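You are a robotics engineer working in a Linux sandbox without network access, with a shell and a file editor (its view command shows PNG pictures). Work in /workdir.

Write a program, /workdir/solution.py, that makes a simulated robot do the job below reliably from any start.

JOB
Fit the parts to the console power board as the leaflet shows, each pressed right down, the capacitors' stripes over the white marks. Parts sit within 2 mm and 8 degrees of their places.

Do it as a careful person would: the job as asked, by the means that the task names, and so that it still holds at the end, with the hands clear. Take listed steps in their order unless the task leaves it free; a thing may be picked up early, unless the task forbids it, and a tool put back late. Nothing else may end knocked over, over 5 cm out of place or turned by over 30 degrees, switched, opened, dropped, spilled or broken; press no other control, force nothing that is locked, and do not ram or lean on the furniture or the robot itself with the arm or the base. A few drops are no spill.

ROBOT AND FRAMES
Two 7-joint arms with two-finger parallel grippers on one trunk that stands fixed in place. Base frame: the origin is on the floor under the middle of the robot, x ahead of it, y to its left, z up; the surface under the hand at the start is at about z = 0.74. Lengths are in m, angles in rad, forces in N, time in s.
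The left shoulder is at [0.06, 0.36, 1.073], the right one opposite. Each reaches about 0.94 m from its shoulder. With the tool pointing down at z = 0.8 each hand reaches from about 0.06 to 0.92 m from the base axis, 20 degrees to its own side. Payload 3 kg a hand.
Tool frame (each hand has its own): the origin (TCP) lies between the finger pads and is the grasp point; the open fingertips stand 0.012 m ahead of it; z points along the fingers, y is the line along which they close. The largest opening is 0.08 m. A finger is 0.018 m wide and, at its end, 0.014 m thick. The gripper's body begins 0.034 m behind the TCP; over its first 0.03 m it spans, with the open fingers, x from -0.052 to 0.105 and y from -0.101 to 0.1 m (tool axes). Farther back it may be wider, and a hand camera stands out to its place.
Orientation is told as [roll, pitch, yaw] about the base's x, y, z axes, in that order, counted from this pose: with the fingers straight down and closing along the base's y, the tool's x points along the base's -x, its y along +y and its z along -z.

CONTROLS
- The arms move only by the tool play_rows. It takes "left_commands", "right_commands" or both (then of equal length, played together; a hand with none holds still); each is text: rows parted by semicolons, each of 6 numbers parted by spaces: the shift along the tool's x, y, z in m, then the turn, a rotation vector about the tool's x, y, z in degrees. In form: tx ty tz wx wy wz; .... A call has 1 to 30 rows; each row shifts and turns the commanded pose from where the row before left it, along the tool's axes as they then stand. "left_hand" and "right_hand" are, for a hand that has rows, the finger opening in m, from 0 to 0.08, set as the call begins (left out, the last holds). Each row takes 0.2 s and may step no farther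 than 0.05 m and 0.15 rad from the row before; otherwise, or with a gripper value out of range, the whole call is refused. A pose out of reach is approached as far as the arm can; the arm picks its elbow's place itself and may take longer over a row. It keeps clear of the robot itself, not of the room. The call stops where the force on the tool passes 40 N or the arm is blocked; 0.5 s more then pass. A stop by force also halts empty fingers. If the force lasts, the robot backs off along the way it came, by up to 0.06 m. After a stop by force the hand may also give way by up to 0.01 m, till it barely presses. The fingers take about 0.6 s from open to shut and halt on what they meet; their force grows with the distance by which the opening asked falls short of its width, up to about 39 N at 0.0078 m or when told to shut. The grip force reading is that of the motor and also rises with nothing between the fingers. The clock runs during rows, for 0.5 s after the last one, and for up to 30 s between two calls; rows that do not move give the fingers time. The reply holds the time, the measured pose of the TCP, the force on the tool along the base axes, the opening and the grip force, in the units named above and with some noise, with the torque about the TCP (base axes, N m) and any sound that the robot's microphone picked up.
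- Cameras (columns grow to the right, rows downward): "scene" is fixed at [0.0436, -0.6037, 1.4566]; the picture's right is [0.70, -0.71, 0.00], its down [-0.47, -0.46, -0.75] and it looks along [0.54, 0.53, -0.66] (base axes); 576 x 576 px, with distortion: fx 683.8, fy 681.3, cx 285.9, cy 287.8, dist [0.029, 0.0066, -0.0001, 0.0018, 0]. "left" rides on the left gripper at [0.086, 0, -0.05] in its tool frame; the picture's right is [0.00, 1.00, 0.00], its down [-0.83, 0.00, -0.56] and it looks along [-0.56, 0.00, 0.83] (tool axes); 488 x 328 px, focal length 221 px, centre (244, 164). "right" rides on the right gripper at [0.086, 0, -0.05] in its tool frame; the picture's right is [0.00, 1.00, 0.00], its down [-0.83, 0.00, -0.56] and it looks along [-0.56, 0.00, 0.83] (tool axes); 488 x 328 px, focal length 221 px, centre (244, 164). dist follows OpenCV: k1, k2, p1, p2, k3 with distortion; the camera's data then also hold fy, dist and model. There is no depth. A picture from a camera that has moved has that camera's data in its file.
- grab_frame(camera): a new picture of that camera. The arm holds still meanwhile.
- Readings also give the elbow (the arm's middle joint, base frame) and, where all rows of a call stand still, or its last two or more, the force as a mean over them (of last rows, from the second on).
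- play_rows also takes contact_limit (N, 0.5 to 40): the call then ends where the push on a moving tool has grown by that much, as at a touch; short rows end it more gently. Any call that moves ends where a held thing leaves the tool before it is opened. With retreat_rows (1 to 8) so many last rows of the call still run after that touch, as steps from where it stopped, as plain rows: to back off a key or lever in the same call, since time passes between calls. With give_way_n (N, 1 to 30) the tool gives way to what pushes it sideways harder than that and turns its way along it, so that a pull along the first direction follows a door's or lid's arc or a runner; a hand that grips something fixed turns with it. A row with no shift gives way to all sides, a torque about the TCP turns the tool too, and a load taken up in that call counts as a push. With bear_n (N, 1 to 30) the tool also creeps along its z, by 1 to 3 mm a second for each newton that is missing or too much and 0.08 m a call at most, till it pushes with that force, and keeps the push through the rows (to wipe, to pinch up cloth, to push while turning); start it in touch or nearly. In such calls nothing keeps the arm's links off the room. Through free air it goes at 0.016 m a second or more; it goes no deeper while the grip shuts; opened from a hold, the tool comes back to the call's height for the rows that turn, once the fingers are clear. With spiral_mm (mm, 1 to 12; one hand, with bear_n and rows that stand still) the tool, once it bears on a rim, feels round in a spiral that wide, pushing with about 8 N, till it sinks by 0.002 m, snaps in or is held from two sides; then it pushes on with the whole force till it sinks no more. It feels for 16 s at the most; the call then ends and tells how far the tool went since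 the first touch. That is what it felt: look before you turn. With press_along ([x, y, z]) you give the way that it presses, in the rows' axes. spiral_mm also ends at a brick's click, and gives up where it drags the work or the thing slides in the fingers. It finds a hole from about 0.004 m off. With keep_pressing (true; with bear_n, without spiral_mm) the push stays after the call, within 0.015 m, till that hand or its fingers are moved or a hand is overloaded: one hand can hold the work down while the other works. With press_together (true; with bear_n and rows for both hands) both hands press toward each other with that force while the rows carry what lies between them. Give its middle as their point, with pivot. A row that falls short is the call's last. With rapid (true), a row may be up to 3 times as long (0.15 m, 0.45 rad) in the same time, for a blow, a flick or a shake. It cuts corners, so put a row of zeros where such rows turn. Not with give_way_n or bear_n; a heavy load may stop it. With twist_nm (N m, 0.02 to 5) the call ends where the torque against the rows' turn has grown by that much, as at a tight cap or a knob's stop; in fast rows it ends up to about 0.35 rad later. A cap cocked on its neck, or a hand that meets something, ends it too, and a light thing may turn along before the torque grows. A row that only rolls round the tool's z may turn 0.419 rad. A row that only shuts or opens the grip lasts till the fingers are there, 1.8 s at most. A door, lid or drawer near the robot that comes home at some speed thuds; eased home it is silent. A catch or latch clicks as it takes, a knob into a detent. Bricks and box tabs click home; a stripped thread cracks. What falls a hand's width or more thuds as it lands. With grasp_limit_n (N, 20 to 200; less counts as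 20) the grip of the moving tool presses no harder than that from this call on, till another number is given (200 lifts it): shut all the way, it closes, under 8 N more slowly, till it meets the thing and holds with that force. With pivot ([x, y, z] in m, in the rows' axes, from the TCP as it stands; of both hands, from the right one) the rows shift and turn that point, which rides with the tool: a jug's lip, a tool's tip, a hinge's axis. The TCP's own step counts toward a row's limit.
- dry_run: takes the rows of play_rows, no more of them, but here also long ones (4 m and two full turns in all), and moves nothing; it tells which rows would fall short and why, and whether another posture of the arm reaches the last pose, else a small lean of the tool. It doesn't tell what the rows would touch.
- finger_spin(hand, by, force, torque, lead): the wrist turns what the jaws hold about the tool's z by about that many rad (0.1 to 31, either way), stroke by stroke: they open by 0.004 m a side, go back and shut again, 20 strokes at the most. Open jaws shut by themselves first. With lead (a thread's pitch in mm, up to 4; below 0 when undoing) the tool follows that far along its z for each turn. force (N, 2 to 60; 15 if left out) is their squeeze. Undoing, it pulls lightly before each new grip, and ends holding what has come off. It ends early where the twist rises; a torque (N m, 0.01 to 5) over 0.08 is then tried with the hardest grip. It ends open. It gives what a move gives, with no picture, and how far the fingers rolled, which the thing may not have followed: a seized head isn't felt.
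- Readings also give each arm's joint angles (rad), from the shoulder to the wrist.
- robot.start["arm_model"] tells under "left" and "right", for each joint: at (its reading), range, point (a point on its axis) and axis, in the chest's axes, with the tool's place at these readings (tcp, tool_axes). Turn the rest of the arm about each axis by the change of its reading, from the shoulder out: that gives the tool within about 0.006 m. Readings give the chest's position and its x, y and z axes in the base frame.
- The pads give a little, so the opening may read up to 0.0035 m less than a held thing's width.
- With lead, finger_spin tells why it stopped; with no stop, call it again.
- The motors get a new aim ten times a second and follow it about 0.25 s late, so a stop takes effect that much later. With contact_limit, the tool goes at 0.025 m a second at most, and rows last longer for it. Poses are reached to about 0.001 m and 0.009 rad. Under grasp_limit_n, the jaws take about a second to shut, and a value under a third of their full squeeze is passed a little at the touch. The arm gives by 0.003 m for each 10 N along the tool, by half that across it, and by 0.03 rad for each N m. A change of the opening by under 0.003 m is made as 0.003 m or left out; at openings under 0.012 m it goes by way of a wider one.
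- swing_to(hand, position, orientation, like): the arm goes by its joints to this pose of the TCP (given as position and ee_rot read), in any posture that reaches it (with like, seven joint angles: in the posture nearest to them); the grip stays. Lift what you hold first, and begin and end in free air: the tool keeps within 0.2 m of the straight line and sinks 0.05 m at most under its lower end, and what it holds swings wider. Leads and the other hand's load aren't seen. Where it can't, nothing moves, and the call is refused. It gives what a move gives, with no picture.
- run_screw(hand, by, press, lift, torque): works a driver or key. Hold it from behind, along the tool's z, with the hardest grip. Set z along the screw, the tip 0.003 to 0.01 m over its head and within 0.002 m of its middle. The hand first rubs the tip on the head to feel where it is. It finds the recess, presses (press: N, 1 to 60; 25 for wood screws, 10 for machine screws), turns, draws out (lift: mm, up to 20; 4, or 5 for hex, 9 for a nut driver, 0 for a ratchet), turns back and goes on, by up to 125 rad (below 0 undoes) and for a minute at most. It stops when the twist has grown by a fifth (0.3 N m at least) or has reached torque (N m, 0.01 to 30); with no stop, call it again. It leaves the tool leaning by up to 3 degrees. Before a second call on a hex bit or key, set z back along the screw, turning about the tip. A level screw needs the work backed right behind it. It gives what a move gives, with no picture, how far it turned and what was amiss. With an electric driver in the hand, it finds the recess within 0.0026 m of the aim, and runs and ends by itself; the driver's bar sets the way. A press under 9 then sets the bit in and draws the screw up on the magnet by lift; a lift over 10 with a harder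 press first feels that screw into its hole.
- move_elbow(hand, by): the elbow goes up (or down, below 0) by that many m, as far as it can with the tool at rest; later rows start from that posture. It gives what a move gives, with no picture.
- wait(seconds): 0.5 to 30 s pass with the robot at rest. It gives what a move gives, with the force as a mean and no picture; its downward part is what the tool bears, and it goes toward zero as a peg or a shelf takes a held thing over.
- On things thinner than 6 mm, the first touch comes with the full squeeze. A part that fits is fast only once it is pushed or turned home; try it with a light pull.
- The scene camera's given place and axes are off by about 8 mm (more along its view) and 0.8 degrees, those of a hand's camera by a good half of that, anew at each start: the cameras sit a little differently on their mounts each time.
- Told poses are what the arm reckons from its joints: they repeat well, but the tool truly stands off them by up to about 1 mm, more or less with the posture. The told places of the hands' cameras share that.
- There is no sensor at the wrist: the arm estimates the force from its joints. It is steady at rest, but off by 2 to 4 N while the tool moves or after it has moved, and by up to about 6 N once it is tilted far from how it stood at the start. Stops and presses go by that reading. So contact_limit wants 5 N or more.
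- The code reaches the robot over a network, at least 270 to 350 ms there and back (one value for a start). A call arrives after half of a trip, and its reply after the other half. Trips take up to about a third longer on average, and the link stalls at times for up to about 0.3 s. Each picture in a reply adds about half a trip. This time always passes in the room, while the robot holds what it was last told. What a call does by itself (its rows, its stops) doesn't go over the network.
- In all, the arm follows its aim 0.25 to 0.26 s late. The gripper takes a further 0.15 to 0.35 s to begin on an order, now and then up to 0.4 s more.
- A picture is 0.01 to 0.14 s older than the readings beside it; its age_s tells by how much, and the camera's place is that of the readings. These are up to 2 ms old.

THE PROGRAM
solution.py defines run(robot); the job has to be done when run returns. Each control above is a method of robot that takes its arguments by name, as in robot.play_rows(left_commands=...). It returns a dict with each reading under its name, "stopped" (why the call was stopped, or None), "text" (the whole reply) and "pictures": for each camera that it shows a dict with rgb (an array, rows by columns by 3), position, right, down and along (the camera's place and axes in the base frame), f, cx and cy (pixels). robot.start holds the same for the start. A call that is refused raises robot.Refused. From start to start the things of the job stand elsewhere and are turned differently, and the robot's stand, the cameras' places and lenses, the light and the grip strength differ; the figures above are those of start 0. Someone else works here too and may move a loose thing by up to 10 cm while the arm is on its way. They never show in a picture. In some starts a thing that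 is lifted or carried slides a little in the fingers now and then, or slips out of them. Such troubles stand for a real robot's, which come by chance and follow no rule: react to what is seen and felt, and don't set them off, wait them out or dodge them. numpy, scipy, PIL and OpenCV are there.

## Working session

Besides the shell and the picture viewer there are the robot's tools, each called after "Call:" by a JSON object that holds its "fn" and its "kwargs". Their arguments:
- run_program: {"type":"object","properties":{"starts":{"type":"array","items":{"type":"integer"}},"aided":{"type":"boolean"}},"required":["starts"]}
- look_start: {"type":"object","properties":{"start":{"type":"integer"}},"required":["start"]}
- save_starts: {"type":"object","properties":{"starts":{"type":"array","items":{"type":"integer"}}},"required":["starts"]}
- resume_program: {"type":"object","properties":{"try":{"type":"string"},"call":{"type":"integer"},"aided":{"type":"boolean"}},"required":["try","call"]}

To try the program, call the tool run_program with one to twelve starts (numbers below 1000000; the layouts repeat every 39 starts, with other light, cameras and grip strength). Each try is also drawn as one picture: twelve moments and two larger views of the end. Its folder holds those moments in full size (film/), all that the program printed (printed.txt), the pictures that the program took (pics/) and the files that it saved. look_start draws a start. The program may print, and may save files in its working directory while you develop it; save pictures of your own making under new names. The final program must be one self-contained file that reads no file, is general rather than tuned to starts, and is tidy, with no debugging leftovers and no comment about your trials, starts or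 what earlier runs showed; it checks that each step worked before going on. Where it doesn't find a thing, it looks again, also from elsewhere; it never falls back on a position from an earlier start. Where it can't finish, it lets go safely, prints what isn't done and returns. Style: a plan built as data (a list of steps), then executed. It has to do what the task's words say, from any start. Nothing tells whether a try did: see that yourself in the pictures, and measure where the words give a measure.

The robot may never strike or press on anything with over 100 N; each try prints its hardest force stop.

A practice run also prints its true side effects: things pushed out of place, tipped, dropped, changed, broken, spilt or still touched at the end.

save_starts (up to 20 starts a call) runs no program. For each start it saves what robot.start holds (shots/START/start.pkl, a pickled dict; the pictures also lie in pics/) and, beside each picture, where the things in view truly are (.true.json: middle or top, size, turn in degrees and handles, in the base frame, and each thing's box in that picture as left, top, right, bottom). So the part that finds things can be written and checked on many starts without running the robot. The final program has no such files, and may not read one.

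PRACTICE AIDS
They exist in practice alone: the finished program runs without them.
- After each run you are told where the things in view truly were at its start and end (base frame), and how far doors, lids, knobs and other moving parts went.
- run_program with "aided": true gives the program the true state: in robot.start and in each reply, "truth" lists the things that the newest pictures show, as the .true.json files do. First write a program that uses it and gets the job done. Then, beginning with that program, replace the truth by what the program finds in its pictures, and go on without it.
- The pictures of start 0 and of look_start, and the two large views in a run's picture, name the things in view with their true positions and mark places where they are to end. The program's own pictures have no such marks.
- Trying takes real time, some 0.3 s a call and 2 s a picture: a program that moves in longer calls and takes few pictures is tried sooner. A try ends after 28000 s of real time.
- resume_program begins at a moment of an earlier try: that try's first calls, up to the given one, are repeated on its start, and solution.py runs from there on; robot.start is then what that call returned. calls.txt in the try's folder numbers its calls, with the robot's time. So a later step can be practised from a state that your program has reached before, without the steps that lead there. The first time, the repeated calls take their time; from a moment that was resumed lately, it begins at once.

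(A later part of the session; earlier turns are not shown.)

```bash
cd /workdir && cat src/70_bench.py
```

```text
# ---------------------------------------------------------------------------------- the bench

PAD_BOXES = [((x - width / 2, x + width / 2), (y - depth / 2, y + depth / 2), (0, 9)) for (x, y), (width, depth) in PADS]
MAT_BOX, TICKET_BOX = (330, 150, (-8, 0)), ((-319, -241), (143, 148), (0, 47))
TRAY_SOLIDS = sum((solid(*sides) for sides in PAD_BOXES + [MAT_BOX, TICKET_BOX]), solid(900, (-178, 600), (-40, -8)))
TRAY_SHAPE = Shape([face for sides in PAD_BOXES for face in box(*sides, "pad")] + box(*MAT_BOX, "pad", top="mat")
                   + box(*TICKET_BOX, "other") + box((-462, 500), (-173, 330), (-9, -8), "table"))
BOARD_SOLIDS = solid(119, 69, (-18, 1))
BOARD_STEPS = solid(119, 69, (-18, -7)) + solid(113, 64, (-18, 1))      # closer to its outline, for what leans on it
BOARD_SHAPE = Shape(box(112, 63, (-1, 0), "board") + box(121, 71, (-18, -8), "other") + box(116, 66, (-8, -1), "other"))
LEAFLET_LEAN = pose(rotation=turn(X, -20))
LEAFLET_SOLIDS = (solid(210, (0, 6), (0, 282)).at(LEAFLET_LEAN) + solid(210, (0, 193), (0, 8))
                  + solid(210, (-30, 0), (0, 282)).at(pose(193 * MM * Y, turn(X, 20))))
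SURE = 40.0                     # the lead from which it is clear which way round a part is
LEAFLET_SHAPE = Shape(prism(0, [(-3, 0), (195, 0), (96, 268)], -212, 212, "other"))


@dataclass(eq=False)
class Part:
    """A part: its kind, and its pose in the frame of the base or of the tool that holds it."""
    name: str
    pose: np.ndarray
    gain: float = 0.0           # the area (mm2) that it explains in a picture
    share: float = 0.0          # the same as a share of its outline
    ripple: float = 0.0         # the share of its outline in which the pictures show a fine pattern
    merit: float = 0.0          # the gain over all pictures, the pins counting fourfold
    end_lead: float = 0.0       # by how much all pictures so far favour it over itself upside down
    spin_lead: float = 0.0      # and over itself turned about its own axis
    planted: bool = False       # it stands with its pins in the holes of a pad

    @property
    def middle(self):
        return apply(self.pose, KINDS[self.name].middle)

    @property
    def credible(self):
        kind = KINDS[self.name]
        needed = (0.2 if self.planted else 0.45) * kind.distinct
        distinct = self.share + self.ripple > 0.45 if kind.ribbed else self.share > needed
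        return distinct and self.gain > 15 and self.ripple > kind.pattern

    @property
    def standing(self):
        """How it compares with other explanations of the same spot; a part is likely to stand on its own pad."""
        return 1.3 * self.gain + 10 if self.planted else self.gain


def fitted_part(part, views, **options):
    """The part at the pose near its present one that fits the pictures best."""
    kind = KINDS[part.name]
    T, areas = fit_shape(kind.shape, part.pose, views, **options)
    gain, cover, ripple = areas.sum(0)
    pins = sum(sign * compare(piece, T, view, steps=False, whole=kind.shape)[0][0]
               for sign, piece in ((1, kind.shape), (-1, kind.body)) for view in views)
    return replace(part, pose=T, gain=gain / max(1, np.count_nonzero(areas[:, 1])), share=gain / max(cover, 1.0),
                   ripple=ripple / max(cover, 1.0), merit=gain + 3 * pins)


def refined(part, views, **options):
    return fitted_part(part, views, stages=(1, 0.5, 0, 0, 0), **options)


def best_turned(part, rotations, views, **options):
    """The part that fits the pictures best after one of these turns about its middle, told in its own axes."""
    kind = KINDS[part.name]
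    poses = [part.pose @ pose(kind.middle - rotation @ kind.middle, rotation) for rotation in rotations]
    if len(poses) > 2:
        poses.sort(key=lambda T: -sum(compare(kind.shape, T, view, 0.7, False)[0][0] for view in views))
    return max((refined(replace(part, pose=T), views, **options) for T in poses[:2]), key=lambda rival: rival.merit)


def best_lying(part, views):
    """The part as it is, or laid level on one of its sides and turned by quarters, as fits the pictures best."""
    kind = KINDS[part.name]
    if kind.round:
        return best_turned(part, [turn(part.pose[2, :3], angle) for angle in range(0, 360, 90)], views)
    level = levelled(part)
    up = level[2, :3]
    spins = [R for R in Rotation.create_group("O").as_matrix() if any(up @ R @ rest[2] > 0.9 for rest in resting_turns(kind))]
    rivals = [fitted_part(Part(part.name, level @ pose(kind.middle - R @ kind.middle, R)), views, stages=(1,)) for R in spins]
    rivals.sort(key=lambda rival: -rival.merit)
    return max((refined(rival, views) for rival in [part, *rivals[:3]]), key=lambda rival: rival.merit)


def levelled(part):
    """The pose of a part when it is tipped about its middle on to the nearest of its sides."""
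    up = part.pose[2, :3]
    side = part.pose[:3, np.argmax(np.abs(up))] * np.sign(up[np.argmax(np.abs(up))])
    tip = Rotation.align_vectors([Z], [side])[0].as_matrix()
    return pose(part.middle - tip @ part.middle, tip) @ part.pose


def best_spun(part, views, **options):
    """The part as it is, or turned about its own axis if the views make up for its lead."""
    kind = KINDS[part.name]
    if kind.either_way:
        return replace(part, spin_lead=np.inf)
    if kind.round:
        part = best_turned(part, [turn(Z, angle) for angle in range(-30, 31, 10)], views, **options)
    rival = best_turned(part, [turn(Z, angle) for angle in (range(60, 301, 15) if kind.round else [180])], views, **options)
    lead = part.merit - rival.merit + min(part.spin_lead, 2 * SURE)
    trace("    spin", round(part.merit), round(rival.merit), round(angle_between(part.pose, rival.pose)), "had", round(min(999, part.spin_lead)), "now", round(lead))  # DBG
    return replace(part if lead > 0 else rival, spin_lead=abs(lead))


def best_way_round(part, views, **options):
    """The part as it is, or turned in one of the ways that look nearly alike if the views make up for its leads."""
    part = best_spun(part, views, **options)
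    flips = [turn(Z, angle) @ turn(X, 180) for angle in range(0, 360, 20 if KINDS[part.name].round else 180)]
    rival = best_turned(part, flips, views, **options)
    lead = part.merit - rival.merit + min(part.end_lead, 2 * SURE)
    trace("    ends", round(part.merit), round(rival.merit), "had", round(min(999, part.end_lead)), "now", round(lead))  # DBG
    if lead > 0:
        return replace(part, end_lead=lead)
    return best_spun(replace(rival, end_lead=-lead, spin_lead=0.0), views, **options)


def align(guess, inner, outer, views, images, reach, swing=4.0):
    """The pose on the table at which the images are highest at `inner` points and lowest at `outer` ones."""
    for step, shift, twist, spin in ((6 * MM, reach, 2.0, swing), (2 * MM, 6 * MM, 0.8, 1.6), (0.7 * MM, 1.4 * MM, 0.25, 0.5)):
        shifts, yaws = (np.arange(-round(limit / unit), round(limit / unit) + 1) * unit
                        for limit, unit in ((shift, step), (spin, twist)))
        poses = guess @ np.array([pose((x, y, 0), turn(Z, yaw)) for yaw in yaws for x in shifts for y in shifts])
        scores = np.zeros(len(poses))
        for batch in np.array_split(np.arange(len(poses)), len(yaws)):
            sides = [points @ poses[batch, :3, :3].transpose(0, 2, 1) + poses[batch, None, :3, 3] for points in (inner, outer)]
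            for view, image in zip(views, images):
                (high, seen), (low, also_seen) = (view.sample(image, points) for points in sides)
                scores[batch] += np.sum(np.tanh(high - low) * (seen & also_seen), 1)
        guess = poses[np.argmax(scores)]
    return guess


class Bench:
    """What is known of the things on the table."""

    def __init__(self, board):
        self.board = board
        self.tray = board @ pose((0, -40 * MM, -BOARD_HEIGHT))
        self.leaflet = board @ pose((0, 118.5 * MM, -BOARD_HEIGHT - MAT_THICKNESS))
        self.leaflet_found = False
        self.loose = []
        self.fitted = []
        self.fumbles = []           # poses of the tool at which it failed to take a part
        self.refuted = []           # kinds and points of parts that a closer look did not bear out

    def seat(self, place):
        """The pose of the part that belongs on a footprint."""
        return self.board @ pose((*np.array(PLACES[place][1]) * MM, 0))

    def fixtures(self, board=BOARD_SOLIDS):
        shifts = [0.0] if self.leaflet_found else [-0.12, 0.12]
        solids = (TRAY_SOLIDS.at(self.tray) + board.at(self.board)
                  + LEAFLET_SOLIDS.at([self.leaflet @ pose(shift * X) for shift in shifts]))
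        for place in self.fitted:
            solids += part_solids(PLACES[place][0], False).at(self.seat(place))
        return solids

    def obstacles(self, *but):
        return sum((part_solids(part.name).at(part.pose) for part in self.loose if part not in but), self.fixtures())

    def locate_tray(self, views):
        """The tray, by its dark pads on the green mat."""
        sides = np.array([(1, 0), (-1, 0), (0, 1), (0, -1)])
        inner, outer = (np.array([[*np.add(middle, side * (np.array(size) / 2 + margin)), height]
                                  for middle, size in PADS for side in sides]) * MM
                        for margin, height in ((-2, 9), (2, 0)))
        images = [-2.5 * blurred(view.colours[..., 1], 1.2) for view in views]
        self.tray = align(self.tray, inner, outer, views, images, 0.05)

    def locate_leaflet(self, views):
        """The leaflet, by its white margin."""
        inner, outer = (apply(LEAFLET_LEAN, np.array(
            [(side * (210 + margin), 0, height) for side in (-1, 1) for height in range(10, 150, 12)]
            + [(along, 0, 2 - margin) for along in range(-200, 201, 25)]) * MM) for margin in (-4, 4))
        images = [6 * np.log(blurred(view.rgb[..., 0] + np.float32(20), 0.8)) for view in views]
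        self.leaflet = align(self.leaflet, inner, outer, views, images, 0.11)
        self.leaflet_found = True

    def locate_board(self, views):
        """The board, by the edge of its deep green."""
        edge = [((x, side * 63), (0, side)) for x in range(-100, 101, 10) for side in (1, -1)]
        edge += [((side * 112, y), (side, 0)) for y in range(-50, 51, 6) for side in (1, -1)]
        inner, outer = (np.array([[*np.add(point, np.multiply(out, margin)), 0] for point, out in edge]) * MM
                        for margin in (-3, 3))
        images = [blurred(3 * np.log((view.colours[..., 1] + 0.1) / (view.colours[..., 0] + 0.1)), 1.0) for view in views]
        self.board = align(self.board, inner, outer, views, images, 0.11, 20)

    def track_board(self, view):
        """Follow the board, which gives a little to every press, by the free footprints in a view.

        Returns False if footprints should show there and none does."""
        marks, expected = [], 0
        for place in PLACES.keys() - self.fitted:
            centre = np.array(PLACES[place][1]) * MM
            half = (np.array(KINDS[PLACES[place][0]].size[:2]) / 2 + 3) * MM
            grid = [[*(centre + half * share), 0] for share in itertools.product((-0.7, 0, 0.7), repeat=2)]
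            away = np.linalg.norm(self.seat(place)[:3, 3] - view.camera[:3, 3])
            if away < 0.22 and view.sample(view.ground, apply(self.board, grid))[1].sum() >= 5:
                offset, score = match_print(view, self.board, centre, half, 8 * MM, 0.35 * MM)
                expected += 1
                marks += [(*centre, *offset, 0.25 * MM * (away / 0.12) ** 2)] if score > 0.55 else []
                trace("      mark", place, offset * 1e3, round(score, 2), round(away, 2))  # DBG
        if not marks or len(marks) < expected / 3:
            return not expected
        x, y, dx, dy, spread = np.transpose(sorted(marks))

        def errors(v):
            return np.r_[(v[0] - v[2] * y - dx) / spread, (v[1] + v[2] * x - dy) / spread, v / (4 * MM, 4 * MM, 0.01)]

        u, v, angle = least_squares(errors, [np.median(dx), np.median(dy), 0], loss="soft_l1", x_scale=(MM, MM, 0.01)).x
        self.board = self.board @ pose((u, v, 0), turn(Z, np.degrees(angle)))
        trace("  board moved", np.array([u * 1e3, v * 1e3, np.degrees(angle)]), len(marks))  # DBG
        return True

    def board_likeness(self, views, point):
        """How alike two views show the board round a point, from -1 to 1; it is low if the board moved between them."""
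        steps = np.arange(-45, 46) * MM
        grid = np.array(list(itertools.product(steps, steps, [0]))) + apply(inverse(self.board), point) * (1, 1, 0)
        grid = apply(self.board, grid[np.all(np.abs(grid[:, :2]) < BOARD_HALF - 8 * MM, 1)])
        levels = [np.log(view.colours.mean(-1) + 0.05) for view in views]
        (first, seen), (second, also_seen) = (view.sample(band_pass(level, 1.2, 5), grid) for view, level in zip(views, levels))
        both = seen & also_seen
        return np.corrcoef(np.tanh(10 * first[both]), np.tanh(10 * second[both]))[0, 1] if both.sum() > 100 else 1.0

    def backdrop(self, view):
        """Note in a view what it shows where no loose part lies, and what may hide one."""
        things = [(TRAY_SHAPE, self.tray), (BOARD_SHAPE, self.board), (LEAFLET_SHAPE, self.leaflet)]
        things += [(KINDS[PLACES[place][0]].shape, self.seat(place)) for place in self.fitted]
        window = (0, 0, *view.rgb.shape[1::-1])
        ground, nearest = np.zeros(view.rgb.shape[:2], np.uint8), np.zeros(view.rgb.shape[:2], np.float32)
        for shape, T in things:
            labels, nearness = draw(shape, inverse(view.camera) @ T, view.lens, window)
            codes = np.array([0] + [GROUNDS.index(name if name in GROUNDS else "other") for name in shape.materials], np.uint8)
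            ground, nearest = np.where(nearness > nearest, codes[labels], ground), np.maximum(nearness, nearest)
        flat = np.isin(ground, [GROUNDS.index(name) for name in ("table", "mat", "board")])
        view.hidden = np.maximum(view.hidden, np.where(flat, 0, nearest / (1 + 4 * MM * nearest)))
        view.ground = ground.copy()
        view.ground[(ground == GROUNDS.index("board")) & (print_in_view(view, self.board) > 40)] = GROUNDS.index("other")
        for name, width in (("other", 7), ("pad", 3)):
            code = GROUNDS.index(name)
            view.ground[cv2.dilate((ground == code).astype(np.uint8), np.ones((width, width), np.uint8)) > 0] = code
        return view

    def levels(self, point, reach):
        """The heights of what a part may rest on within reach of a point."""
        spot = apply(inverse(self.tray), point)[:2]
        inside_mat = min(TRAY_HALF - np.abs(spot))
        inside_board = min(BOARD_HALF - np.abs(apply(inverse(self.board), point)[:2]))
        inside_pad = max(min(np.array(size) * MM / 2 - np.abs(spot - np.array(middle) * MM)) for middle, size in PADS)
        choices = ((-MAT_THICKNESS, inside_mat < reach), (0.0, inside_mat > -reach and inside_board < reach),
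                   (PAD_HEIGHT, inside_pad > -reach / 2), (BOARD_HEIGHT, inside_board > -reach))
        return [self.tray[2, 3] + height for height, possible in choices if possible]

    def risk(self, part, shift):
        """The cost of sliding a part that far: it may tip or roll over an edge of the mat or the table."""
        u, v, _ = apply(inverse(self.tray), part.middle + shift)
        if not (abs(u) < 0.42 and -0.135 < v < 0.3):
            return np.inf
        on_mat = part_solids(part.name).at(part.pose).extent(Z)[0] > self.tray[2, 3] - 4 * MM
        return 3.0 * (on_mat and min(TRAY_HALF - np.abs([u, v])) < (16 if KINDS[part.name].round else 8) * MM)

    def oddities(self, views, centre, half):
        """Points of the table at which the views show something that is not accounted for."""
        step, heights = 2 * MM, (2 * MM, 9 * MM, 16 * MM)
        plain = [GROUNDS.index(name) for name in ("table", "mat", "pad")]
        total = np.zeros((len(heights), *(np.round(2 * half[::-1] / step).astype(int) + 1), 2), np.float32)
        for view in views:
            smooth = blurred(view.colours, 0.7)
            scores = material_scores(smooth, pad_and_table(view))
            ripple = blurred(np.abs(smooth[..., 1] - blurred(smooth[..., 1], 3)), 1.5)
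            table, mat = (cv2.erode((view.ground == GROUNDS.index(name)).astype(np.uint8), np.ones((9, 9), np.uint8))
                          for name in ("table", "mat"))
            odd = np.maximum(scores[..., -1] - mat * scores[..., NAMES.index("mat")], table * np.minimum(4 * ripple, 0.6))
            for part in self.loose:
                labels = draw(KINDS[part.name].shape, inverse(view.camera) @ part.pose, view.lens, (0, 0, *odd.shape[::-1]))[0]
                odd[cv2.dilate(labels, np.ones((7, 7), np.uint8)) > 0] = 0
            usable = np.isin(view.ground, plain) & (view.hidden * (view.camera[2, 3] - self.tray[2, 3] - 0.03) < 1)
            image = np.dstack([odd * usable, usable]).astype(np.float32)
            total += np.array([view.flat(image, self.tray @ pose(height * Z), centre, half, step) for height in heights])
        level = np.max([blurred(layer[..., 0] / np.maximum(layer[..., 1], 0.9), 2) for layer in total], 0)
        rows, columns = np.nonzero((level == cv2.dilate(level, np.ones((13, 13), np.uint8))) & (level > 0.2))
        order = np.argsort(-level[rows, columns])
        spots = np.column_stack([columns, rows])[order] * step + centre - half
        return apply(self.tray, np.column_stack([spots, np.full(len(spots), 8 * MM)]))

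    @staticmethod
    def best_views(views, point, count=4):
        """The nearest views that show a point and the space round it."""
        around = point + 12 * MM * np.array([X, Y, -X, -Y]) + 4 * MM * Z
        good = [view for view in views if view.sample(view.ground, around)[1].sum() >= 3]
        return sorted(good, key=lambda view: np.sum((view.camera[:3, 3] - point) ** 2) / (view.camera[2, 3] - point[2]))[:count]

    def planted(self, names, views, point, reach):
        """The parts, each in its likeliest turn, that could stand with their pins in a pad near a point."""
        parts = []
        for (middle, size), name in itertools.product(PADS, names):
            kind, top = KINDS[name], self.tray @ pose(np.array([*middle, 9]) * MM)
            yaws = [yaw for yaw in range(0, 180 if kind.either_way else 360, 90)
                    if np.allclose(np.roll(size, yaw // 90), np.add(kind.size[:2], 8), atol=0.5)]
            if yaws and np.linalg.norm((top[:3, 3] - point)[:2]) < reach + 5 * MM:
                on_pad = Shape(kind.faces + box(kind.size[0] / 2 + 4, kind.size[1] / 2 + 4, (-9, 0), "black"))
                poses = [fit_shape(on_pad, top @ pose(rotation=turn(Z, yaw)), views, (3, 3, 0.1, 0.1, 0.1, 0.3),
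                                   stages=(1.5, 1, 0.5, 0))[0] for yaw in yaws]
                *rivals, best = sorted((fitted_part(Part(name, T), views, stages=()) for T in poses), key=lambda part: part.merit)
                lead = best.merit - rivals[-1].merit if rivals else np.inf
                parts.append(replace(best, end_lead=np.inf, spin_lead=lead, planted=True))
        return parts

    def identify(self, names, views, point, reach):
        """The kinds and poses of parts that explain the views round a point, the best first."""
        fixed = self.fixtures()
        offers = [Part(name, T) for _, name, T in propose(names, views, point[:2], reach, self.levels(point, reach))]
        proposals = [part for part in offers if gaps(part_solids(part.name, False), part.pose, fixed)[0] > -7 * MM]
        kinds = list(dict.fromkeys(part.name for part in proposals))
        level = [part for kind, count in zip(kinds, (3, 2, 2, 1) if len(kinds) > 1 else (5,))
                 for part in [part for part in proposals if part.name == kind][:count]]
        lying = []
        for tries, count in ((level, 2), (filter(None, map(self.leaning, offers[:4])), 1)):
            rough = sorted((fitted_part(part, views, stages=(1.5, 1.5, 1, 0.5, 0)) for part in tries), key=lambda part: -part.gain)
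            lying += [part for part in (refined(part, views) for part in rough[:count]) if part.credible and self.can_rest(part)]
        planted = [part for part in self.planted(names, views, point, reach) if part.credible]
        return sorted(sorted(lying, key=lambda part: part.gain)[-1:] + planted, key=lambda part: -part.standing)

    def leaning(self, part):
        """A level part tipped as it would come to rest on an edge of the fixed things; None if it would lie level."""
        along = min(part.pose[:3, :3].T, key=lambda axis: abs(axis[2]))
        tips = [np.eye(3)] + [turn(axis, angle) for angle in (-15, 15, -30, 30) for axis in (along, np.cross(Z, along))]
        poses = [pose((*part.middle[:2], self.tray[2, 3] + height * MM) - tip @ part.middle, tip) @ part.pose
                 for height in range(-6, 40, 2) for tip in tips]
        lowest = np.argmax(gaps(part_solids(part.name), poses, self.fixtures(BOARD_STEPS), 1 * MM) > -2 * MM)
        return Part(part.name, poses[lowest]) if lowest % len(tips) else None

    def can_rest(self, part):
        """Whether a part lies on the fixed things, neither deep inside them nor in the air."""
        fixed = self.fixtures(BOARD_STEPS)
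        return (gaps(part_solids(part.name, False), part.pose, fixed)[0] > -5 * MM
                and gaps(part_solids(part.name), part.pose, fixed)[0] < 6 * MM)

    def clashes(self, part):
        """The loose parts that would share their room with this one."""
        body = part_solids(part.name, False)
        return [other for other in self.loose
                if gaps(body, part.pose, part_solids(other.name, False).at(other.pose))[0] < -4 * MM]

    def admit(self, part):
        """Count a part among the loose ones, unless it is doubtful or another explains its place better."""
        if part.credible and all(part.standing > rival.standing for rival in self.clashes(part)):
            self.loose = [other for other in self.loose if other not in self.clashes(part)] + [part]

    def discover(self, views, centre, half):
        """Add the parts that the views show in a region of the tray's frame and that are not yet known."""
        for spot in self.oddities(views, np.asarray(centre), np.asarray(half)):
            near = self.best_views(views, spot)
            if near and all(np.linalg.norm((part.middle - spot)[:2]) > 16 * MM for part in self.loose):
                for part in self.identify(self.wanted(), near, spot, 12 * MM):
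                    trace("  spot", spot * 1e3, len(near), part.name, part.middle * 1e3, round(part.gain), round(part.share, 2), part.planted)  # DBG
                    self.admit(part)

    def comb(self, name, views, centre, half):
        """Try one kind of part all over a region of the tray's frame, also where it would not stand out."""
        found, pitch = [], 0.06
        counts = np.ceil(2 * np.asarray(half) / pitch)
        for offset in itertools.product(*(np.arange(count) - (count - 1) / 2 for count in counts)):
            spot = apply(self.tray, (*(centre + pitch * np.array(offset)), BOARD_HEIGHT + 8 * MM))
            near = self.best_views(views, spot)
            found += self.identify([name], near, spot, pitch / 2) if len(near) > 1 else []
        found = [part for part in found if not self.clashes(part) and not self.is_refuted(part)]
        trace("  combed", [(part.middle * 1e3, round(part.gain), round(part.share, 2)) for part in found])  # DBG
        if found:
            self.admit(max(found, key=lambda part: part.gain))

    def is_refuted(self, part):
        return any(name == part.name and np.linalg.norm(point - part.middle) < 12 * MM for name, point in self.refuted)

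    def review(self, views, target):
        """Check the parts round a target against new, close views; return the target as it now lies, or None."""
        point = target.middle
        self.loose = [part for part in self.loose if part is not target]
        for part in list(self.loose):
            near = self.best_views(views, part.middle)
            if near and np.linalg.norm(part.middle - point) < 0.08:
                fresh = fitted_part(part, near, stages=(1, 0.5, 0) if len(near) > 1 and not part.planted else ())
                self.loose.remove(part)
                self.loose += [fresh] if fresh.credible or (part.planted and fresh.gain > 0) else []
        near = self.best_views(views, point)
        if len(near) > 1:
            kept = fitted_part(Part(target.name, target.pose), near)
            for part in [kept] * int(self.can_rest(kept)) + self.identify(self.wanted(), near, point, 7 * MM):
                self.admit(part)
        self.discover(views, apply(inverse(self.tray), point)[:2], (0.09, 0.09))
        for part in self.candidates(target.name):
            near = self.best_views(views, part.middle)
            if np.linalg.norm(part.middle - point) < 25 * MM and len(near) > 1:
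                self.loose.remove(part)
                if not part.planted:
                    part = best_way_round(best_lying(Part(part.name, part.pose), near), near)
                trace("  review", part.name, part.middle * 1e3, part.pose[2, :3], round(part.gain), round(part.share, 2), part.planted, round(min(part.spin_lead, 999)))  # DBG
                self.loose.append(part)
                return part
        self.refuted.append((target.name, point))
        return None

    def candidates(self, name):
        """The loose parts of a kind, the most convincing first, and no more than there can be."""
        parts = sorted((part for part in self.loose if part.name == name), key=lambda part: -part.share * (1 + part.planted / 2))
        return parts[:sum(kind == name and place not in self.fitted for place, (kind, _) in PLACES.items())]

    def near(self, point, reach=45 * MM):
        """The loose parts that may keep the fingers from a point, the nearest first."""
        parts = sorted((part for name in self.wanted() for part in self.candidates(name)),
                       key=lambda part: np.linalg.norm(part.middle - point))
        return [part for part in parts if np.linalg.norm(part.middle - point) < reach and part.middle[2] > point[2] - 5 * MM]

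    def wanted(self):
        """The kinds of the parts that are not yet fitted."""
        return list(dict.fromkeys(kind for place, (kind, _) in PLACES.items() if place not in self.fitted))
```

```bash
cd /workdir && cat rb.py t100.py; cat src/99_run.py; ls tries 2>/dev/null | tail -15; ls
```

```text
# rebuild views of an unaided run from its pics
from off import *
import json,glob,os
EYE=pose(CAMERA_PLACE,frame(CAMERA_AXIS,Y))
def raw(run):
    V={}
    for f in glob.glob(f'/workdir/runs/{run}/pics/*.png'):
        n,h=os.path.basename(f)[:-4].split('_')
        if h=='scene' or int(n)==0: continue
        p=json.load(open(f[:-4]+'.json'))
        cam=pose(p['position'],frame(p['along'],p['right']))
        v=View(h,cv2.imread(f)[...,::-1].copy(),np.array([p['f'],p['cx'],p['cy']]),cam,cam@inverse(EYE),0.08)
        v.hidden=finger_nearness(v,v.tool,0.08); v.call=int(n); V[int(n)]=v
    return dict(sorted(V.items()))
class A: pass
def stock(V):
    ks=list(V); first=V[ks[0]]
    b,sc=search_board(first,0.765); s=sight_board(first,b)
    board=pose((*s[2][:2,3],b[2,3]),frame(Z,s[2][:3,0]))
    L=[V[k] for k in ks[1:21]]
    close=L[:5]+L[10:15]; wide=L[5:10]+L[15:20]
    W=Worker.__new__(Worker); W.rig=A(); W.rig.arms={}
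    for h in HANDS:
        a=A(); a.hand=h; a.eye=EYE; a.tool=np.eye(4); W.rig.arms[h]=a
    W.arms=list(W.rig.arms.values()); W.bench=Bench(board)
    W.take_stock(close,wide)
    for k in ks[21:]:
        v=V[k]; a=W.rig.arms[v.hand]
        v.tool=shifted(v.tool,a.offset); v.camera=v.tool@a.eye; v.hidden=finger_nearness(v,v.tool,0.08); v.colours=balanced(v.rgb,a.card,True)
    return W.bench
if __name__=='__main__':
    V=raw(sys.argv[1]); B=stock(V)
    print(B.board[:3,3],[(p.name,p.middle*1e3) for p in B.loose])
    ks=[k for k in V if k>=int(sys.argv[2])]
    pickle.dump((vars(B)|{'loose':[]},{k:vars(V[k]) for k in ks}),open(f'/tmp/rb_{sys.argv[1]}.pkl','wb'))
from off import *
b,VV=pickle.load(open('/tmp/rb_049_start245.pkl','rb'))
B=Bench(b['board']); vars(B).update(b); B.fitted=[p for p in PLACES if p!='C3']
V={}
for k,d in VV.items():
    d=dict(d); c=d.pop('call'); V[k]=View(**d); V[k].call=c
P=np.array([0.575,-0.120,0.768]); name='large capacitor'
def show(part,views,extra=()):
    sheet([overlay(v,[(KINDS[part.name].shape,part.pose)],P,45,4,pl) for pl in (True,False) for v in views],len(views))
if __name__=='__main__':
  for group in ([862,865,868],[925,928,931,934,937,942,945,948,951,954,959,963]):
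    views=[B.backdrop(V[k]) for k in group]
    centre=apply(inverse(B.tray),P)[:2]
    print('odd',B.oddities(views,centre,np.array((0.06,0.06)))*1e3)
    near=B.best_views(views,P); print([v.call for v in near], B.levels(P,0.012))
    fixed=B.fixtures()
    props=propose([name],near,P[:2],0.012,B.levels(P,0.012))
    for sc,n,T in props[:10]:
        p=Part(n,T); g=gaps(part_solids(n,False),T,fixed)[0]
        f=refined(fitted_part(p,near,stages=(1.5,1.5,1,0.5,0)),near)
        print(round(sc,2),p.middle*1e3,T[:3,2],'gap',round(g*1e3,1),'->',f.middle*1e3,f.pose[:3,2],round(f.gain),round(f.share,2),round(f.ripple,2),f.credible,B.can_rest(f),gaps(part_solids(n,False),f.pose,fixed)[0]*1e3)
    if group[0]==862: best=max((refined(fitted_part(Part(n,T),near,stages=(1.5,1.5,1,0.5,0)),near) for sc,n,T in props[:10]),key=lambda p:p.gain); show(best,near)


# ----------------------------------------------------------------------------------- the plan

PLAN = [
    ("get_bearings",),
    ("fit", "J2"), ("fit", "J1"),
    ("fit", "C1"), ("fit", "RV1"),
    ("fit", "D1"),
    ("fit", "L1"),
    ("fit", "T1"),
    ("fit", "C5"), ("fit", "C4"), ("fit", "C6"),
    ("fit", "Q1"),
    ("fit", "C2"), ("fit", "C3"),
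    ("stand_clear",),
]


def run(robot):
    fitter = Fitter(robot)
    try:
        for skill, *arguments in PLAN:
            getattr(fitter, skill)(*arguments)
    except FAULTS as trouble:
        left = [place for skill, *places in PLAN for place in places if not fitter.bench or place not in fitter.bench.fitted]
        print(f"Stopped, as {trouble}. Not fitted: {', '.join(left) or 'nothing'}.")
        with suppress(*FAULTS):
            fitter.stand_clear()
        trace("GAVE UP", trouble)  # DBG
__pycache__
bd.py
build.sh
c.py
c2.py
core.py
devlib.py
ds.py
e.sh
ed.py
gb.py
harness.py
lint.py
mk
mkx.py
mock.py
mon.sh
mt.sh
o1.txt
o2.txt
off.py
pics
pv.py
rb.py
rp.py
rt.sh
runs
shots
sk.py
solution.py
src
st.py
start0
sv.py
t1.py
t10.py
t100.py
t101.py
t102.py
t103.py
t104.py
t105.py
t11.py
t12.py
t13.py
t14.py
t15.py
t16.py
t17.py
t18.py
t19.py
t2.py
t20.py
t21.py
t22.py
t23.py
t24.py
t25.py
t26.py
t27.py
t3.py
t30.py
t31.py
t32.py
t33.py
t34.py
t35.py
t36.py
t37.py
t38.py
t39.py
t4.py
t40.py
t41.py
t42.py
t43.py
t44.py
t45.py
t46.py
t47.py
t48.py
t49.py
t5.py
t50.py
t51.py
t52.py
t53.py
t54.py
t55.py
t56.py
t57.py
t58.py
t59.py
t6.py
t60.py
t61.py
t62.py
t63.py
t64.py
t65.py
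t66.py
t67.py
t68.py
t7.py
t70.py
t71.py
t72.py
t73.py
t74.py
t75.py
t76.py
t77.py
t78.py
t8.py
t80.py
t81.py
t82.py
t83.py
t84.py
t85.py
t86.py
t87.py
t88.py
t89.py
t9.py
t90.py
t91.py
t92.py
t93.py
t94.py
t95.py
t96.py
tr.sh
truth.py
v
viewparts.py
x1.py
x2.py
x3.py
x4.py
x5.py
xb.py
xr.py
xs.py
```

```bash
cd /workdir && export OMP_NUM_THREADS=1 OPENBLAS_NUM_THREADS=1; (time python3 rb.py 051_start266 640) > /tmp/rb266.txt 2>&1 & cd /workdir; sed -n '670,805p' runs/051_start266/calls.txt | cut -c1-200; grep -n "snapped" src/65_arms.py; grep -n "heat sink" src/20_models.py; wait; cat /tmp/rb266.txt
```

```text
670 1351.3 s dry_run
671 1357.8 s play_rows
672 1358.1 s grab_frame
673 1360.1 s grab_frame
674 1389.7 s dry_run
675 1393.6 s play_rows
676 1394.0 s dry_run
677 1396.2 s play_rows
678 1396.6 s dry_run
679 1400.3 s play_rows
680 1400.7 s grab_frame
681 1401.2 s dry_run
682 1402.7 s play_rows
683 1403.0 s grab_frame
684 1404.2 s grab_frame
685 1420.2 s dry_run
686 1421.4 s play_rows
687 1423.2 s play_rows
688 1424.2 s play_rows
689 1426.1 s play_rows
690 1428.3 s play_rows
691 1430.6 s play_rows
692 1432.7 s play_rows
693 1433.3 s dry_run
694 1438.0 s play_rows
695 1440.2 s swing_to
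696 1440.6 s dry_run
697 1444.7 s play_rows
698 1445.0 s grab_frame
699 1446.9 s play_rows
700 1448.0 s play_rows
701 1449.1 s play_rows
702 1450.8 s play_rows
703 1452.7 s play_rows
704 1453.3 s dry_run
705 1456.4 s play_rows
706 1456.8 s dry_run
707 1460.7 s play_rows
708 1461.1 s grab_frame
709 1461.6 s dry_run
710 1465.1 s play_rows
711 1465.4 s grab_frame
712 1466.8 s grab_frame
713 1487.8 s dry_run
714 1491.7 s play_rows
715 1492.1 s dry_run
716 1496.0 s play_rows
717 1496.4 s grab_frame
718 1498.2 s play_rows
719 1499.3 s play_rows
720 1500.4 s play_rows
721 1502.0 s play_rows
722 1503.1 s play_rows
723 1520.7 s play_rows
724 1522.0 s play_rows
725 1523.3 s play_rows
726 1523.7 s grab_frame
727 1525.7 s play_rows
728 1526.1 s grab_frame
729 1528.2 s play_rows
730 1535.1 s play_rows
731 1536.2 s play_rows
732 1537.4 s play_rows
733 1537.8 s grab_frame
734 1540.0 s play_rows
735 1540.3 s grab_frame
736 1542.4 s play_rows
737 1549.3 s play_rows
738 1550.4 s play_rows
739 1552.7 s play_rows
740 1554.7 s play_rows
741 1555.1 s grab_frame
742 1558.8 s dry_run
743 1563.9 s play_rows
744 1564.2 s grab_frame
745 1564.8 s dry_run
746 1568.5 s play_rows
747 1568.9 s grab_frame
748 1576.2 s dry_run
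749 1578.2 s play_rows
750 1578.6 s grab_frame
751 1580.5 s play_rows
752 1581.6 s play_rows
753 1582.7 s play_rows
754 1584.5 s play_rows
755 1585.6 s play_rows
756 1587.9 s play_rows
757 1589.4 s play_rows
758 1591.7 s play_rows
759 1593.6 s dry_run
760 1597.6 s play_rows
761 1597.9 s dry_run
762 1604.2 s play_rows
763 1604.6 s grab_frame
764 1605.1 s dry_run
765 1606.5 s play_rows
766 1606.9 s grab_frame
767 1609.2 s dry_run
768 1611.5 s play_rows
769 1613.2 s play_rows
770 1614.2 s play_rows
771 1615.3 s play_rows
772 1617.2 s play_rows
773 1618.3 s play_rows
774 1619.3 s play_rows
775 1621.6 s play_rows
776 1623.9 s play_rows
777 1626.0 s play_rows
778 1627.3 s dry_run
779 1631.4 s play_rows
780 1633.8 s swing_to
781 1634.2 s dry_run
782 1640.7 s play_rows
783 1641.0 s grab_frame
784 1642.9 s play_rows
785 1644.0 s play_rows
786 1645.6 s play_rows
787 1646.7 s play_rows
788 1647.8 s play_rows
789 1652.0 s play_rows
790 1654.3 s play_rows
791 1656.3 s play_rows
792 1656.7 s grab_frame
793 1658.8 s dry_run
794 1662.1 s play_rows
795 1662.4 s grab_frame
796 1663.0 s dry_run
797 1667.3 s play_rows
798 1667.6 s grab_frame
799 1672.0 s dry_run
800 1674.7 s play_rows
801 1675.1 s grab_frame
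802 1677.1 s play_rows
803 1678.2 s play_rows
804 1679.2 s play_rows
805 1681.1 s play_rows
186:        self.snapped = False        # a part was heard to snap home
192:        self.snapped |= "snap" in reply["text"]
151:    "transistor heat sink": Kind(
173:    "Q1": ("transistor heat sink", (12, 42)),
board [565.29   9.75 766.87] [  0.02  -0.01 -89.98] 13 [(array([ 1.62, -2.2 ,  2.3 , -8.74, -0.18, -1.1 ]), array([-0.74,  0.56,  0.11])), (array([ 0.54, -0.31,  6.  ,  1.25,  2.63, -0.05]), array([ 0.74, -0.56, -0.11]))]
tray [  0.   -40.01 -17.99  -0.37  -0.15   4.36] leaflet [  0.   121.79 -26.04  -0.37  -0.15   4.36]
  spot [ 405.85 -110.82  756.87] 4 transformer [ 410.36 -106.16  770.22] 637 0.48 False
  spot [ 608.68 -289.87  756.87] 4 film capacitor [ 608.68 -289.53  754.3 ] 401 0.67 False
  spot [418.8  113.25 756.87] 4 copper choke [418.5  110.86 758.87] 403 0.46 False
  spot [ 508.48 -246.34  756.87] 4 output connector [ 509.5  -246.26  754.64] 336 0.63 False
  spot [ 486.15 -176.44  756.87] 4 large capacitor [ 487.13 -179.9   759.9 ] 363 0.43 False
  spot [453.82 325.41 756.87] 2 transistor heat sink [457.57 328.25 757.19] 319 0.24 False
  spot [466.26 229.47 756.87] 4 disc varistor [465.22 229.66 767.87] 76 0.38 True
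  spot [466.26 229.47 756.87] 4 disc varistor [465.99 229.88 765.96] 84 0.43 False
  spot [ 582.06 -156.    756.87] 4 small capacitor [ 578.26 -154.38  757.3 ] 115 0.22 False
  spot [454.79 115.41 756.87] 4 small capacitor [460.97 112.41 756.84] 137 0.26 False
  spot [399.18  33.15 756.87] 4 mains connector [396.62  30.75 757.32] 345 0.49 False
  spot [606.26 230.12 756.87] 4 small capacitor [605.51 229.9  770.36] 163 0.36 True
  spot [606.26 230.12 756.87] 4 small capacitor [605.9  230.16 770.13] 166 0.37 False
  spot [457.7  351.43 756.87] 2 transistor heat sink [462.75 337.6  763.93] 35 0.05 False
  spot [556.4  199.89 756.87] 4 large capacitor [546.51 201.99 760.14] 299 0.31 False
[0.57 0.01 0.77] [('transformer', array([ 410.36, -106.16,  770.22])), ('film capacitor', array([ 608.68, -289.53,  754.3 ])), ('copper choke', array([418.5 , 110.86, 758.87])), ('output connector', array([ 509.5 , -246.26,  754.64])), ('large capacitor', array([ 487.13, -179.9 ,  759.9 ])), ('transistor heat sink', array([457.57, 328.25, 757.19])), ('disc varistor', array([465.22, 229.66, 767.87])), ('small capacitor', array([ 578.26, -154.38,  757.3 ])), ('small capacitor', array([460.97, 112.41, 756.84])), ('mains connector', array([396.62,  30.75, 757.32])), ('small capacitor', array([605.51, 229.9 , 770.36])), ('large capacitor', array([546.51, 201.99, 760.14]))]

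real	0m30.303s
user	0m29.669s
sys	0m0.468s
```

```bash
cd /workdir && cat off.py | head -80; sed -n 60,201p src/20_models.py
```

```text
import pickle, time, sys
from core import *
import core
np.set_printoptions(precision=2,suppress=True,linewidth=170)
def mkview(c,r):
    p=r['pictures'][c]; rd=r['read']
    R=np.column_stack([p['right'],p['down'],p['along']]); u,_,vt=np.linalg.svd(R)
    told=pose(p['position'],u@vt)
    tool=pose(rd[c+'_position'],Rotation.from_euler('xyz',rd[c+'_ee_rot']).as_matrix()@FINGERS_DOWN)
    return View(c,p['rgb'],np.array([p['f'],p['cx'],p['cy']]),told,tool,rd[c+'_opening'])
def load(run):
    L=pickle.load(open(f'/workdir/runs/{run}/log.pkl','rb'))
    return [(t,mkview(c,r),r) for t,c,r in L if c!='scene']
def calib(L,verbose=False):
    V=[v for t,v,r in L if t=='board']
    t0=time.time(); board,sc=search_board(V[0],0.765)
    if verbose: print('search',board[:3,3]*1e3,np.degrees(np.arctan2(board[1,0],board[0,0])),sc,time.time()-t0)
    S=[]
    for v in V:
        s=sight_board(v,board)
        if s: S.append((v,s[0],s[1]))
        if verbose: print(v.hand,s and (len(s[0]),s[2][:3,3]*1e3,np.std(v.project(apply(s[2],s[0]))[0]-s[1]).round(2)))
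    if verbose: print(time.time()-t0)
    board,m=calibrate(S,board)
    for t,v,r in L: v.camera=v.told@m[v.hand]
    for h in HANDS:
        if any(v.hand==h for v in V):
            card=mat_colour([v for v in V if v.hand==h])
            for t,v,r in L:
                if v.hand==h: v.colours=balanced(v.rgb,card,True)
    if verbose: print('board',board[:3,3]*1e3,np.degrees(to_vector(board)[3:]),{h:to_vector(x)*[1e3,1e3,1e3,57.3,57.3,57.3] for h,x in m.items()},time.time()-t0)
    return board,m,S
def overlay(v,items,centre,half=50,sc=4,plain=False):
    u=np.round(v.project(centre)[0]).astype(int); x0,y0=u[0]-half,u[1]-half
    M=np.array([[sc,0,(0.5-x0)*sc-0.5],[0,sc,(0.5-y0)*sc-0.5]],float)
    im=cv2.warpAffine(v.rgb,M,(2*half*sc,2*half*sc),flags=cv2.INTER_CUBIC)
    im=(255*(im/255.)**0.7).astype(np.uint8)[...,::-1].copy()
    if not plain:
      for shape,T in items:
        lab,_=draw(shape,inverse(v.camera)@T,v.lens,(x0,y0,2*half,2*half),sc)
        e=(lab!=np.roll(lab,1,0))|(lab!=np.roll(lab,1,1))
        im[e]=(0.35*im[e]+0.65*np.array((255,0,255))).astype(np.uint8)
    return cv2.rotate(im,cv2.ROTATE_180)
def sheet(ims,n,name='v/a.png'):
    ims=list(ims)
    while len(ims)%n: ims.append(np.zeros_like(ims[0]))
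    cv2.imwrite('/workdir/'+name,np.vstack([np.hstack(ims[i:i+n]) for i in range(0,len(ims),n)]))
def readlog(run):
    out=[]
    with open(f'/workdir/runs/{run}/log.pkl','rb') as f:
        while True:
            try: out.append(pickle.load(f))
            except EOFError: return out
def unpack(r):
    r=dict(r); r['pictures']={c:{**p,'rgb':cv2.imdecode(p['rgb'],1)} for c,p in r.get('pictures',{}).items()}
    return r
class Replay:
    class Refused(Exception): pass
    def __init__(s,run,strict=True):
        s.log=readlog(run); s.start=unpack(s.log[0][2]); s.i=0; s.strict=strict
    def __getattr__(s,name):
        def call(**a):
            s.i+=1
            if s.i>=len(s.log): raise KeyboardInterrupt('end of log')
            n,b,r=s.log[s.i]
            if n!=name or (s.strict and a!=b): raise KeyboardInterrupt(f'diverged at {s.i}: {n} {str(b)[:100]} / {name} {str(a)[:100]}')
            if 'refused' in r: raise s.Refused(r['refused'])
            return unpack(r)
        return call
def views_of(run):
    out=[];last=None
    for i,(n,a,r) in enumerate(readlog(run)):
        if n=='grab_frame':
            v=mkview(a['camera'],{**unpack(r),'read':last}); v.call=i; out.append(v)
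        elif 'left_position' in r: last=r
    return out
def truth_of(run):
    D={}
    for n,a,r in readlog(run):
        for t in r.get('truth',[]):
    arc = np.radians(np.linspace(middle - spread, middle + spread, 7))
    rim = (radius + 0.1) * np.column_stack([np.cos(arc), np.sin(arc)])
    return [(np.array([[*a, low], [*b, low], [*b, high], [*a, high]]), material, f"print {middle}")
            for a, b in zip(rim, rim[1:])]


def can(radius, height, sleeve, stripe, text, second_line):
    band = sleeve_print(radius, -90, 32, 0.135 * height, height, stripe)
    fold = [(np.vstack([corners[[3, 2]], corners[[2, 3]] * (0.7, 0.7, 1)]) + 0.2 * Z, stripe, None) for corners, _, _ in band]
    lines = [face for middle in (0, 180) for spread, low in ((49, 0.58), (second_line, 0.41))
             for face in sleeve_print(radius, middle, spread, low * height, (low + 0.13) * height, text)]
    return (prism(2, ring(radius, 24), 0, height, sleeve, smooth=True)
            + prism(2, ring(0.8 * radius, 12), height, height + 0.1, "mirror")[:1] + band + fold + lines)


class Shape:
    """Faces made ready for drawing."""

    def __init__(self, faces):
        self.corners = np.vstack([corners for corners, _, _ in faces]) * MM
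        ends = np.cumsum([len(corners) for corners, _, _ in faces])
        self.spans = list(zip(np.r_[0, ends[:-1]], ends))
        normals = np.array([np.cross(c[1] - c[0], c[2] - c[1]) for c, _, _ in faces], float)
        self.normals = normals / np.linalg.norm(normals, axis=1, keepdims=True)
        self.anchors = self.corners[[first for first, _ in self.spans]]
        keys = [(material, group or tuple(np.round(normal, 1) + 0))
                for (_, material, group), normal in zip(faces, self.normals)]
        groups = list(dict.fromkeys(keys))
        self.labels = np.array([groups.index(key) + 1 for key in keys])
        self.materials = [material for material, _ in groups]


@dataclass
class Kind:
    """One kind of part: the size of its body, its pins and its looks."""
    size: tuple
    pins: tuple
    faces: list
    distinct: float                 # the share of its outline that it usually explains in a picture
    round: bool = False
    tumbles: bool = False           # if it falls, it may go a long way over the table
    either_way: bool = False        # it looks and fits the same after half a turn
    ribbed: bool = False            # its ribs show even where its colour is that of the table
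    pattern: float = 0.08           # the least share of its outline that shows a fine pattern, as no shadow does
    flats: tuple = None             # the boxes whose sides the fingers meet, closing along x and along y

    def __post_init__(self):
        self.flats = self.flats or ((self.size[0] / 2, self.size[1] / 2, (0, self.size[2])),) * 2
        legs = [(corners, material, "round") for pin in self.pins for corners, material, _ in
                prism(2, ring(0.8, 6, pin), 0.4 - PIN_LENGTH, 0, "pin")]
        self.shape, self.body = Shape(self.faces + legs), Shape(self.faces)
        self.middle = np.array([0, 0, self.size[2] / 2]) * MM


KINDS = {
    "output connector": Kind(
        (12, 26, 14), ((0, -8), (0, 0), (0, 8)),
        box(5.9, 12.7, (0, 14), "white") + box((5.9, 8), 3.8, (6, 11.5), "brown")
        + box(3.1, 10.5, (14, 14.1), "black")[:1], 0.55,
        flats=(((-6, 8), 3.8, (6, 11.5)), (6, 13, (0, 14)))),
    "mains connector": Kind(
        (18, 24, 16), ((5, -7), (5, 7), (-5, 0)),
        box(8.6, 11.6, (0, 15.7), "black") + box((-8.2, -4.2), 10.8, (15.7, 15.9), "white")[:1], 0.3),
    "film capacitor": Kind(
        (26, 11, 19), ((-11.25, 0), (11.25, 0)),
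        box(13, 5.5, (0, 19), "yellow"), 0.6, either_way=True),
    "disc varistor": Kind(
        (18, 6, 20), ((-5, 0), (5, 0)),
        prism(1, ring(9, 16, (11, 0)), -2, 2, "blue", smooth=True)
        + prism(1, ring(7.8, 16, (11, 0)), -3, 3, "blue", smooth=True)
        + box(7, 2, (0, 5), "blue"), 0.4,
        tumbles=True, either_way=True, flats=((9, 2, (3, 15)), (6.5, 3, (5, 19)))),
    "bridge rectifier": Kind(
        (22, 6, 19), ((-7.5, 0), (-2.5, 0), (2.5, 0), (7.5, 0)),
        prism(1, [(0, -11), (15, -11), (19, -7), (19, 11), (0, 11)], -2.5, 2.5, "black")
        + box((-6.5, -0.5), 2.2, (18.9, 19.1), "red"), 0.12,
        flats=((11, 2.5, (0, 15)), (11, 2.5, (0, 19)))),
    "copper choke": Kind(
        (26, 20, 25), ((-9, -6.5), (-9, 6.5), (9, -6.5), (9, 6.5)),
        box(13, 10, (0, 2.5), "black") + box((-12, -9.5), 7, (2.5, 24), "black")
        + box((9.5, 12), 7, (2.5, 24), "black") + box(1.2, 10, (2.5, 25), "white")
        + prism(0, ring(9, 16, (0, 14)), -9.5, 9.5, "copper", smooth=True), 0.4,
        tumbles=True, either_way=True, flats=((12, 7, (0, 24)), (2, 10, (0, 25)))),
    "transformer": Kind(
        (34, 30, 28), ((-13, -11), (-13, 11), (13, -5), (13, 5)),
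        box(17, 15, (0, 3), "black") + prism(2, rounded(16, 10.5, 4), 3, 24, "red", smooth=True)
        + box(6, 15, (3, 28), "yellow") + box((-13.5, -9), 6.5, (23.9, 24.1), "white"), 0.48,
        flats=((16, 7, (3, 24)), (6, 15, (0, 28)))),
    "small capacitor": Kind(
        (16, 16, 25), ((0, -3.75), (0, 3.75)),
        can(8, 25, "green", "gold", "gold print", 28), 0.2, round=True, tumbles=True),
    "transistor heat sink": Kind(
        (36, 14, 32), ((-12.5, 0), (12.5, 0), (0, -4.5)),
        box(18, (-2, 1), (0, 32), "metal") + box(6, (-7, -2), (3, 19), "black")
        + [face for x in np.linspace(-17.3, 17.3, 7) for face in box((x - 0.7, x + 0.7), (1, 9), (0, 32), "metal")], 0.4,
        ribbed=True, flats=((18, (-2, 9), (0, 32)), (18, (-7, 9), (0, 32)))),
    "large capacitor": Kind(
        (22, 22, 36), ((0, -5), (0, 5)),
        can(11, 36, "black", "stripe", "white print", 41), 0.22, round=True, tumbles=True, pattern=0.3),
}

# The footprints printed on the board, from the middle of its upper face.
PLACES = {
    "J2": ("output connector", (99, 2)),
    "J1": ("mains connector", (-96, -34)),
    "C1": ("film capacitor", (-88, 40)),
    "RV1": ("disc varistor", (-90, 4)),
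    "D1": ("bridge rectifier", (-44, 2)),
    "L1": ("copper choke", (-44, 38)),
    "T1": ("transformer", (26, -4)),
    "C4": ("small capacitor", (68, 36)),
    "C5": ("small capacitor", (68, 2)),
    "C6": ("small capacitor", (68, -32)),
    "Q1": ("transistor heat sink", (12, 42)),
    "C2": ("large capacitor", (-54, -34)),
    "C3": ("large capacitor", (-16, -34)),
}


# The tray, from the middle of its mat: its foam pads (middle, size) and the ticket on it.
TRAY_HALF = np.array([0.33, 0.15])
MAT_THICKNESS, PAD_HEIGHT, BOARD_HEIGHT = 8 * MM, 9 * MM, 18 * MM
PADS = [((-280, 80), (32, 26)), ((-220, 80), (24, 24)), ((-160, 80), (34, 28)), ((160, 80), (24, 24)),
        ((220, 80), (19, 34)), ((-220, 10), (30, 30)), ((-160, 10), (22, 44)), ((160, 10), (42, 38)),
        ((220, 10), (30, 30)), ((-220, -60), (26, 14)), ((-160, -60), (24, 24)), ((160, -60), (30, 14)),
        ((220, -60), (34, 22))]
BOARD_HALF = np.array([0.119, 0.069])


def finger_shape(opening):
    """Both fingers in the tool frame."""
    tip = [(-6, -8.7), (9.3, -8.7), (12, -6), (12, 6), (9.3, 8.7), (-6, 8.7)]
    faces = []
    for side in (1, -1):
        gap = opening / MM / 2
        for low, high, material in ((0, 8.6, "black"), (8.6, 14.3, "finger")):
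            faces += prism(1, tip, *sorted(side * (gap + y) for y in (low, high)), material)
        for outline, half in (([(19, -26), (26, -26), (14.5, -6), (8, -6)], 9.5),
                              ([(13, -40), (26, -40), (26, -26), (13, -26)], 10.5)):
            faces += prism(0, ((np.array(outline) + (gap, 0)) * (side, 1))[::side], -half, half, "finger")
    return Shape(faces)
```

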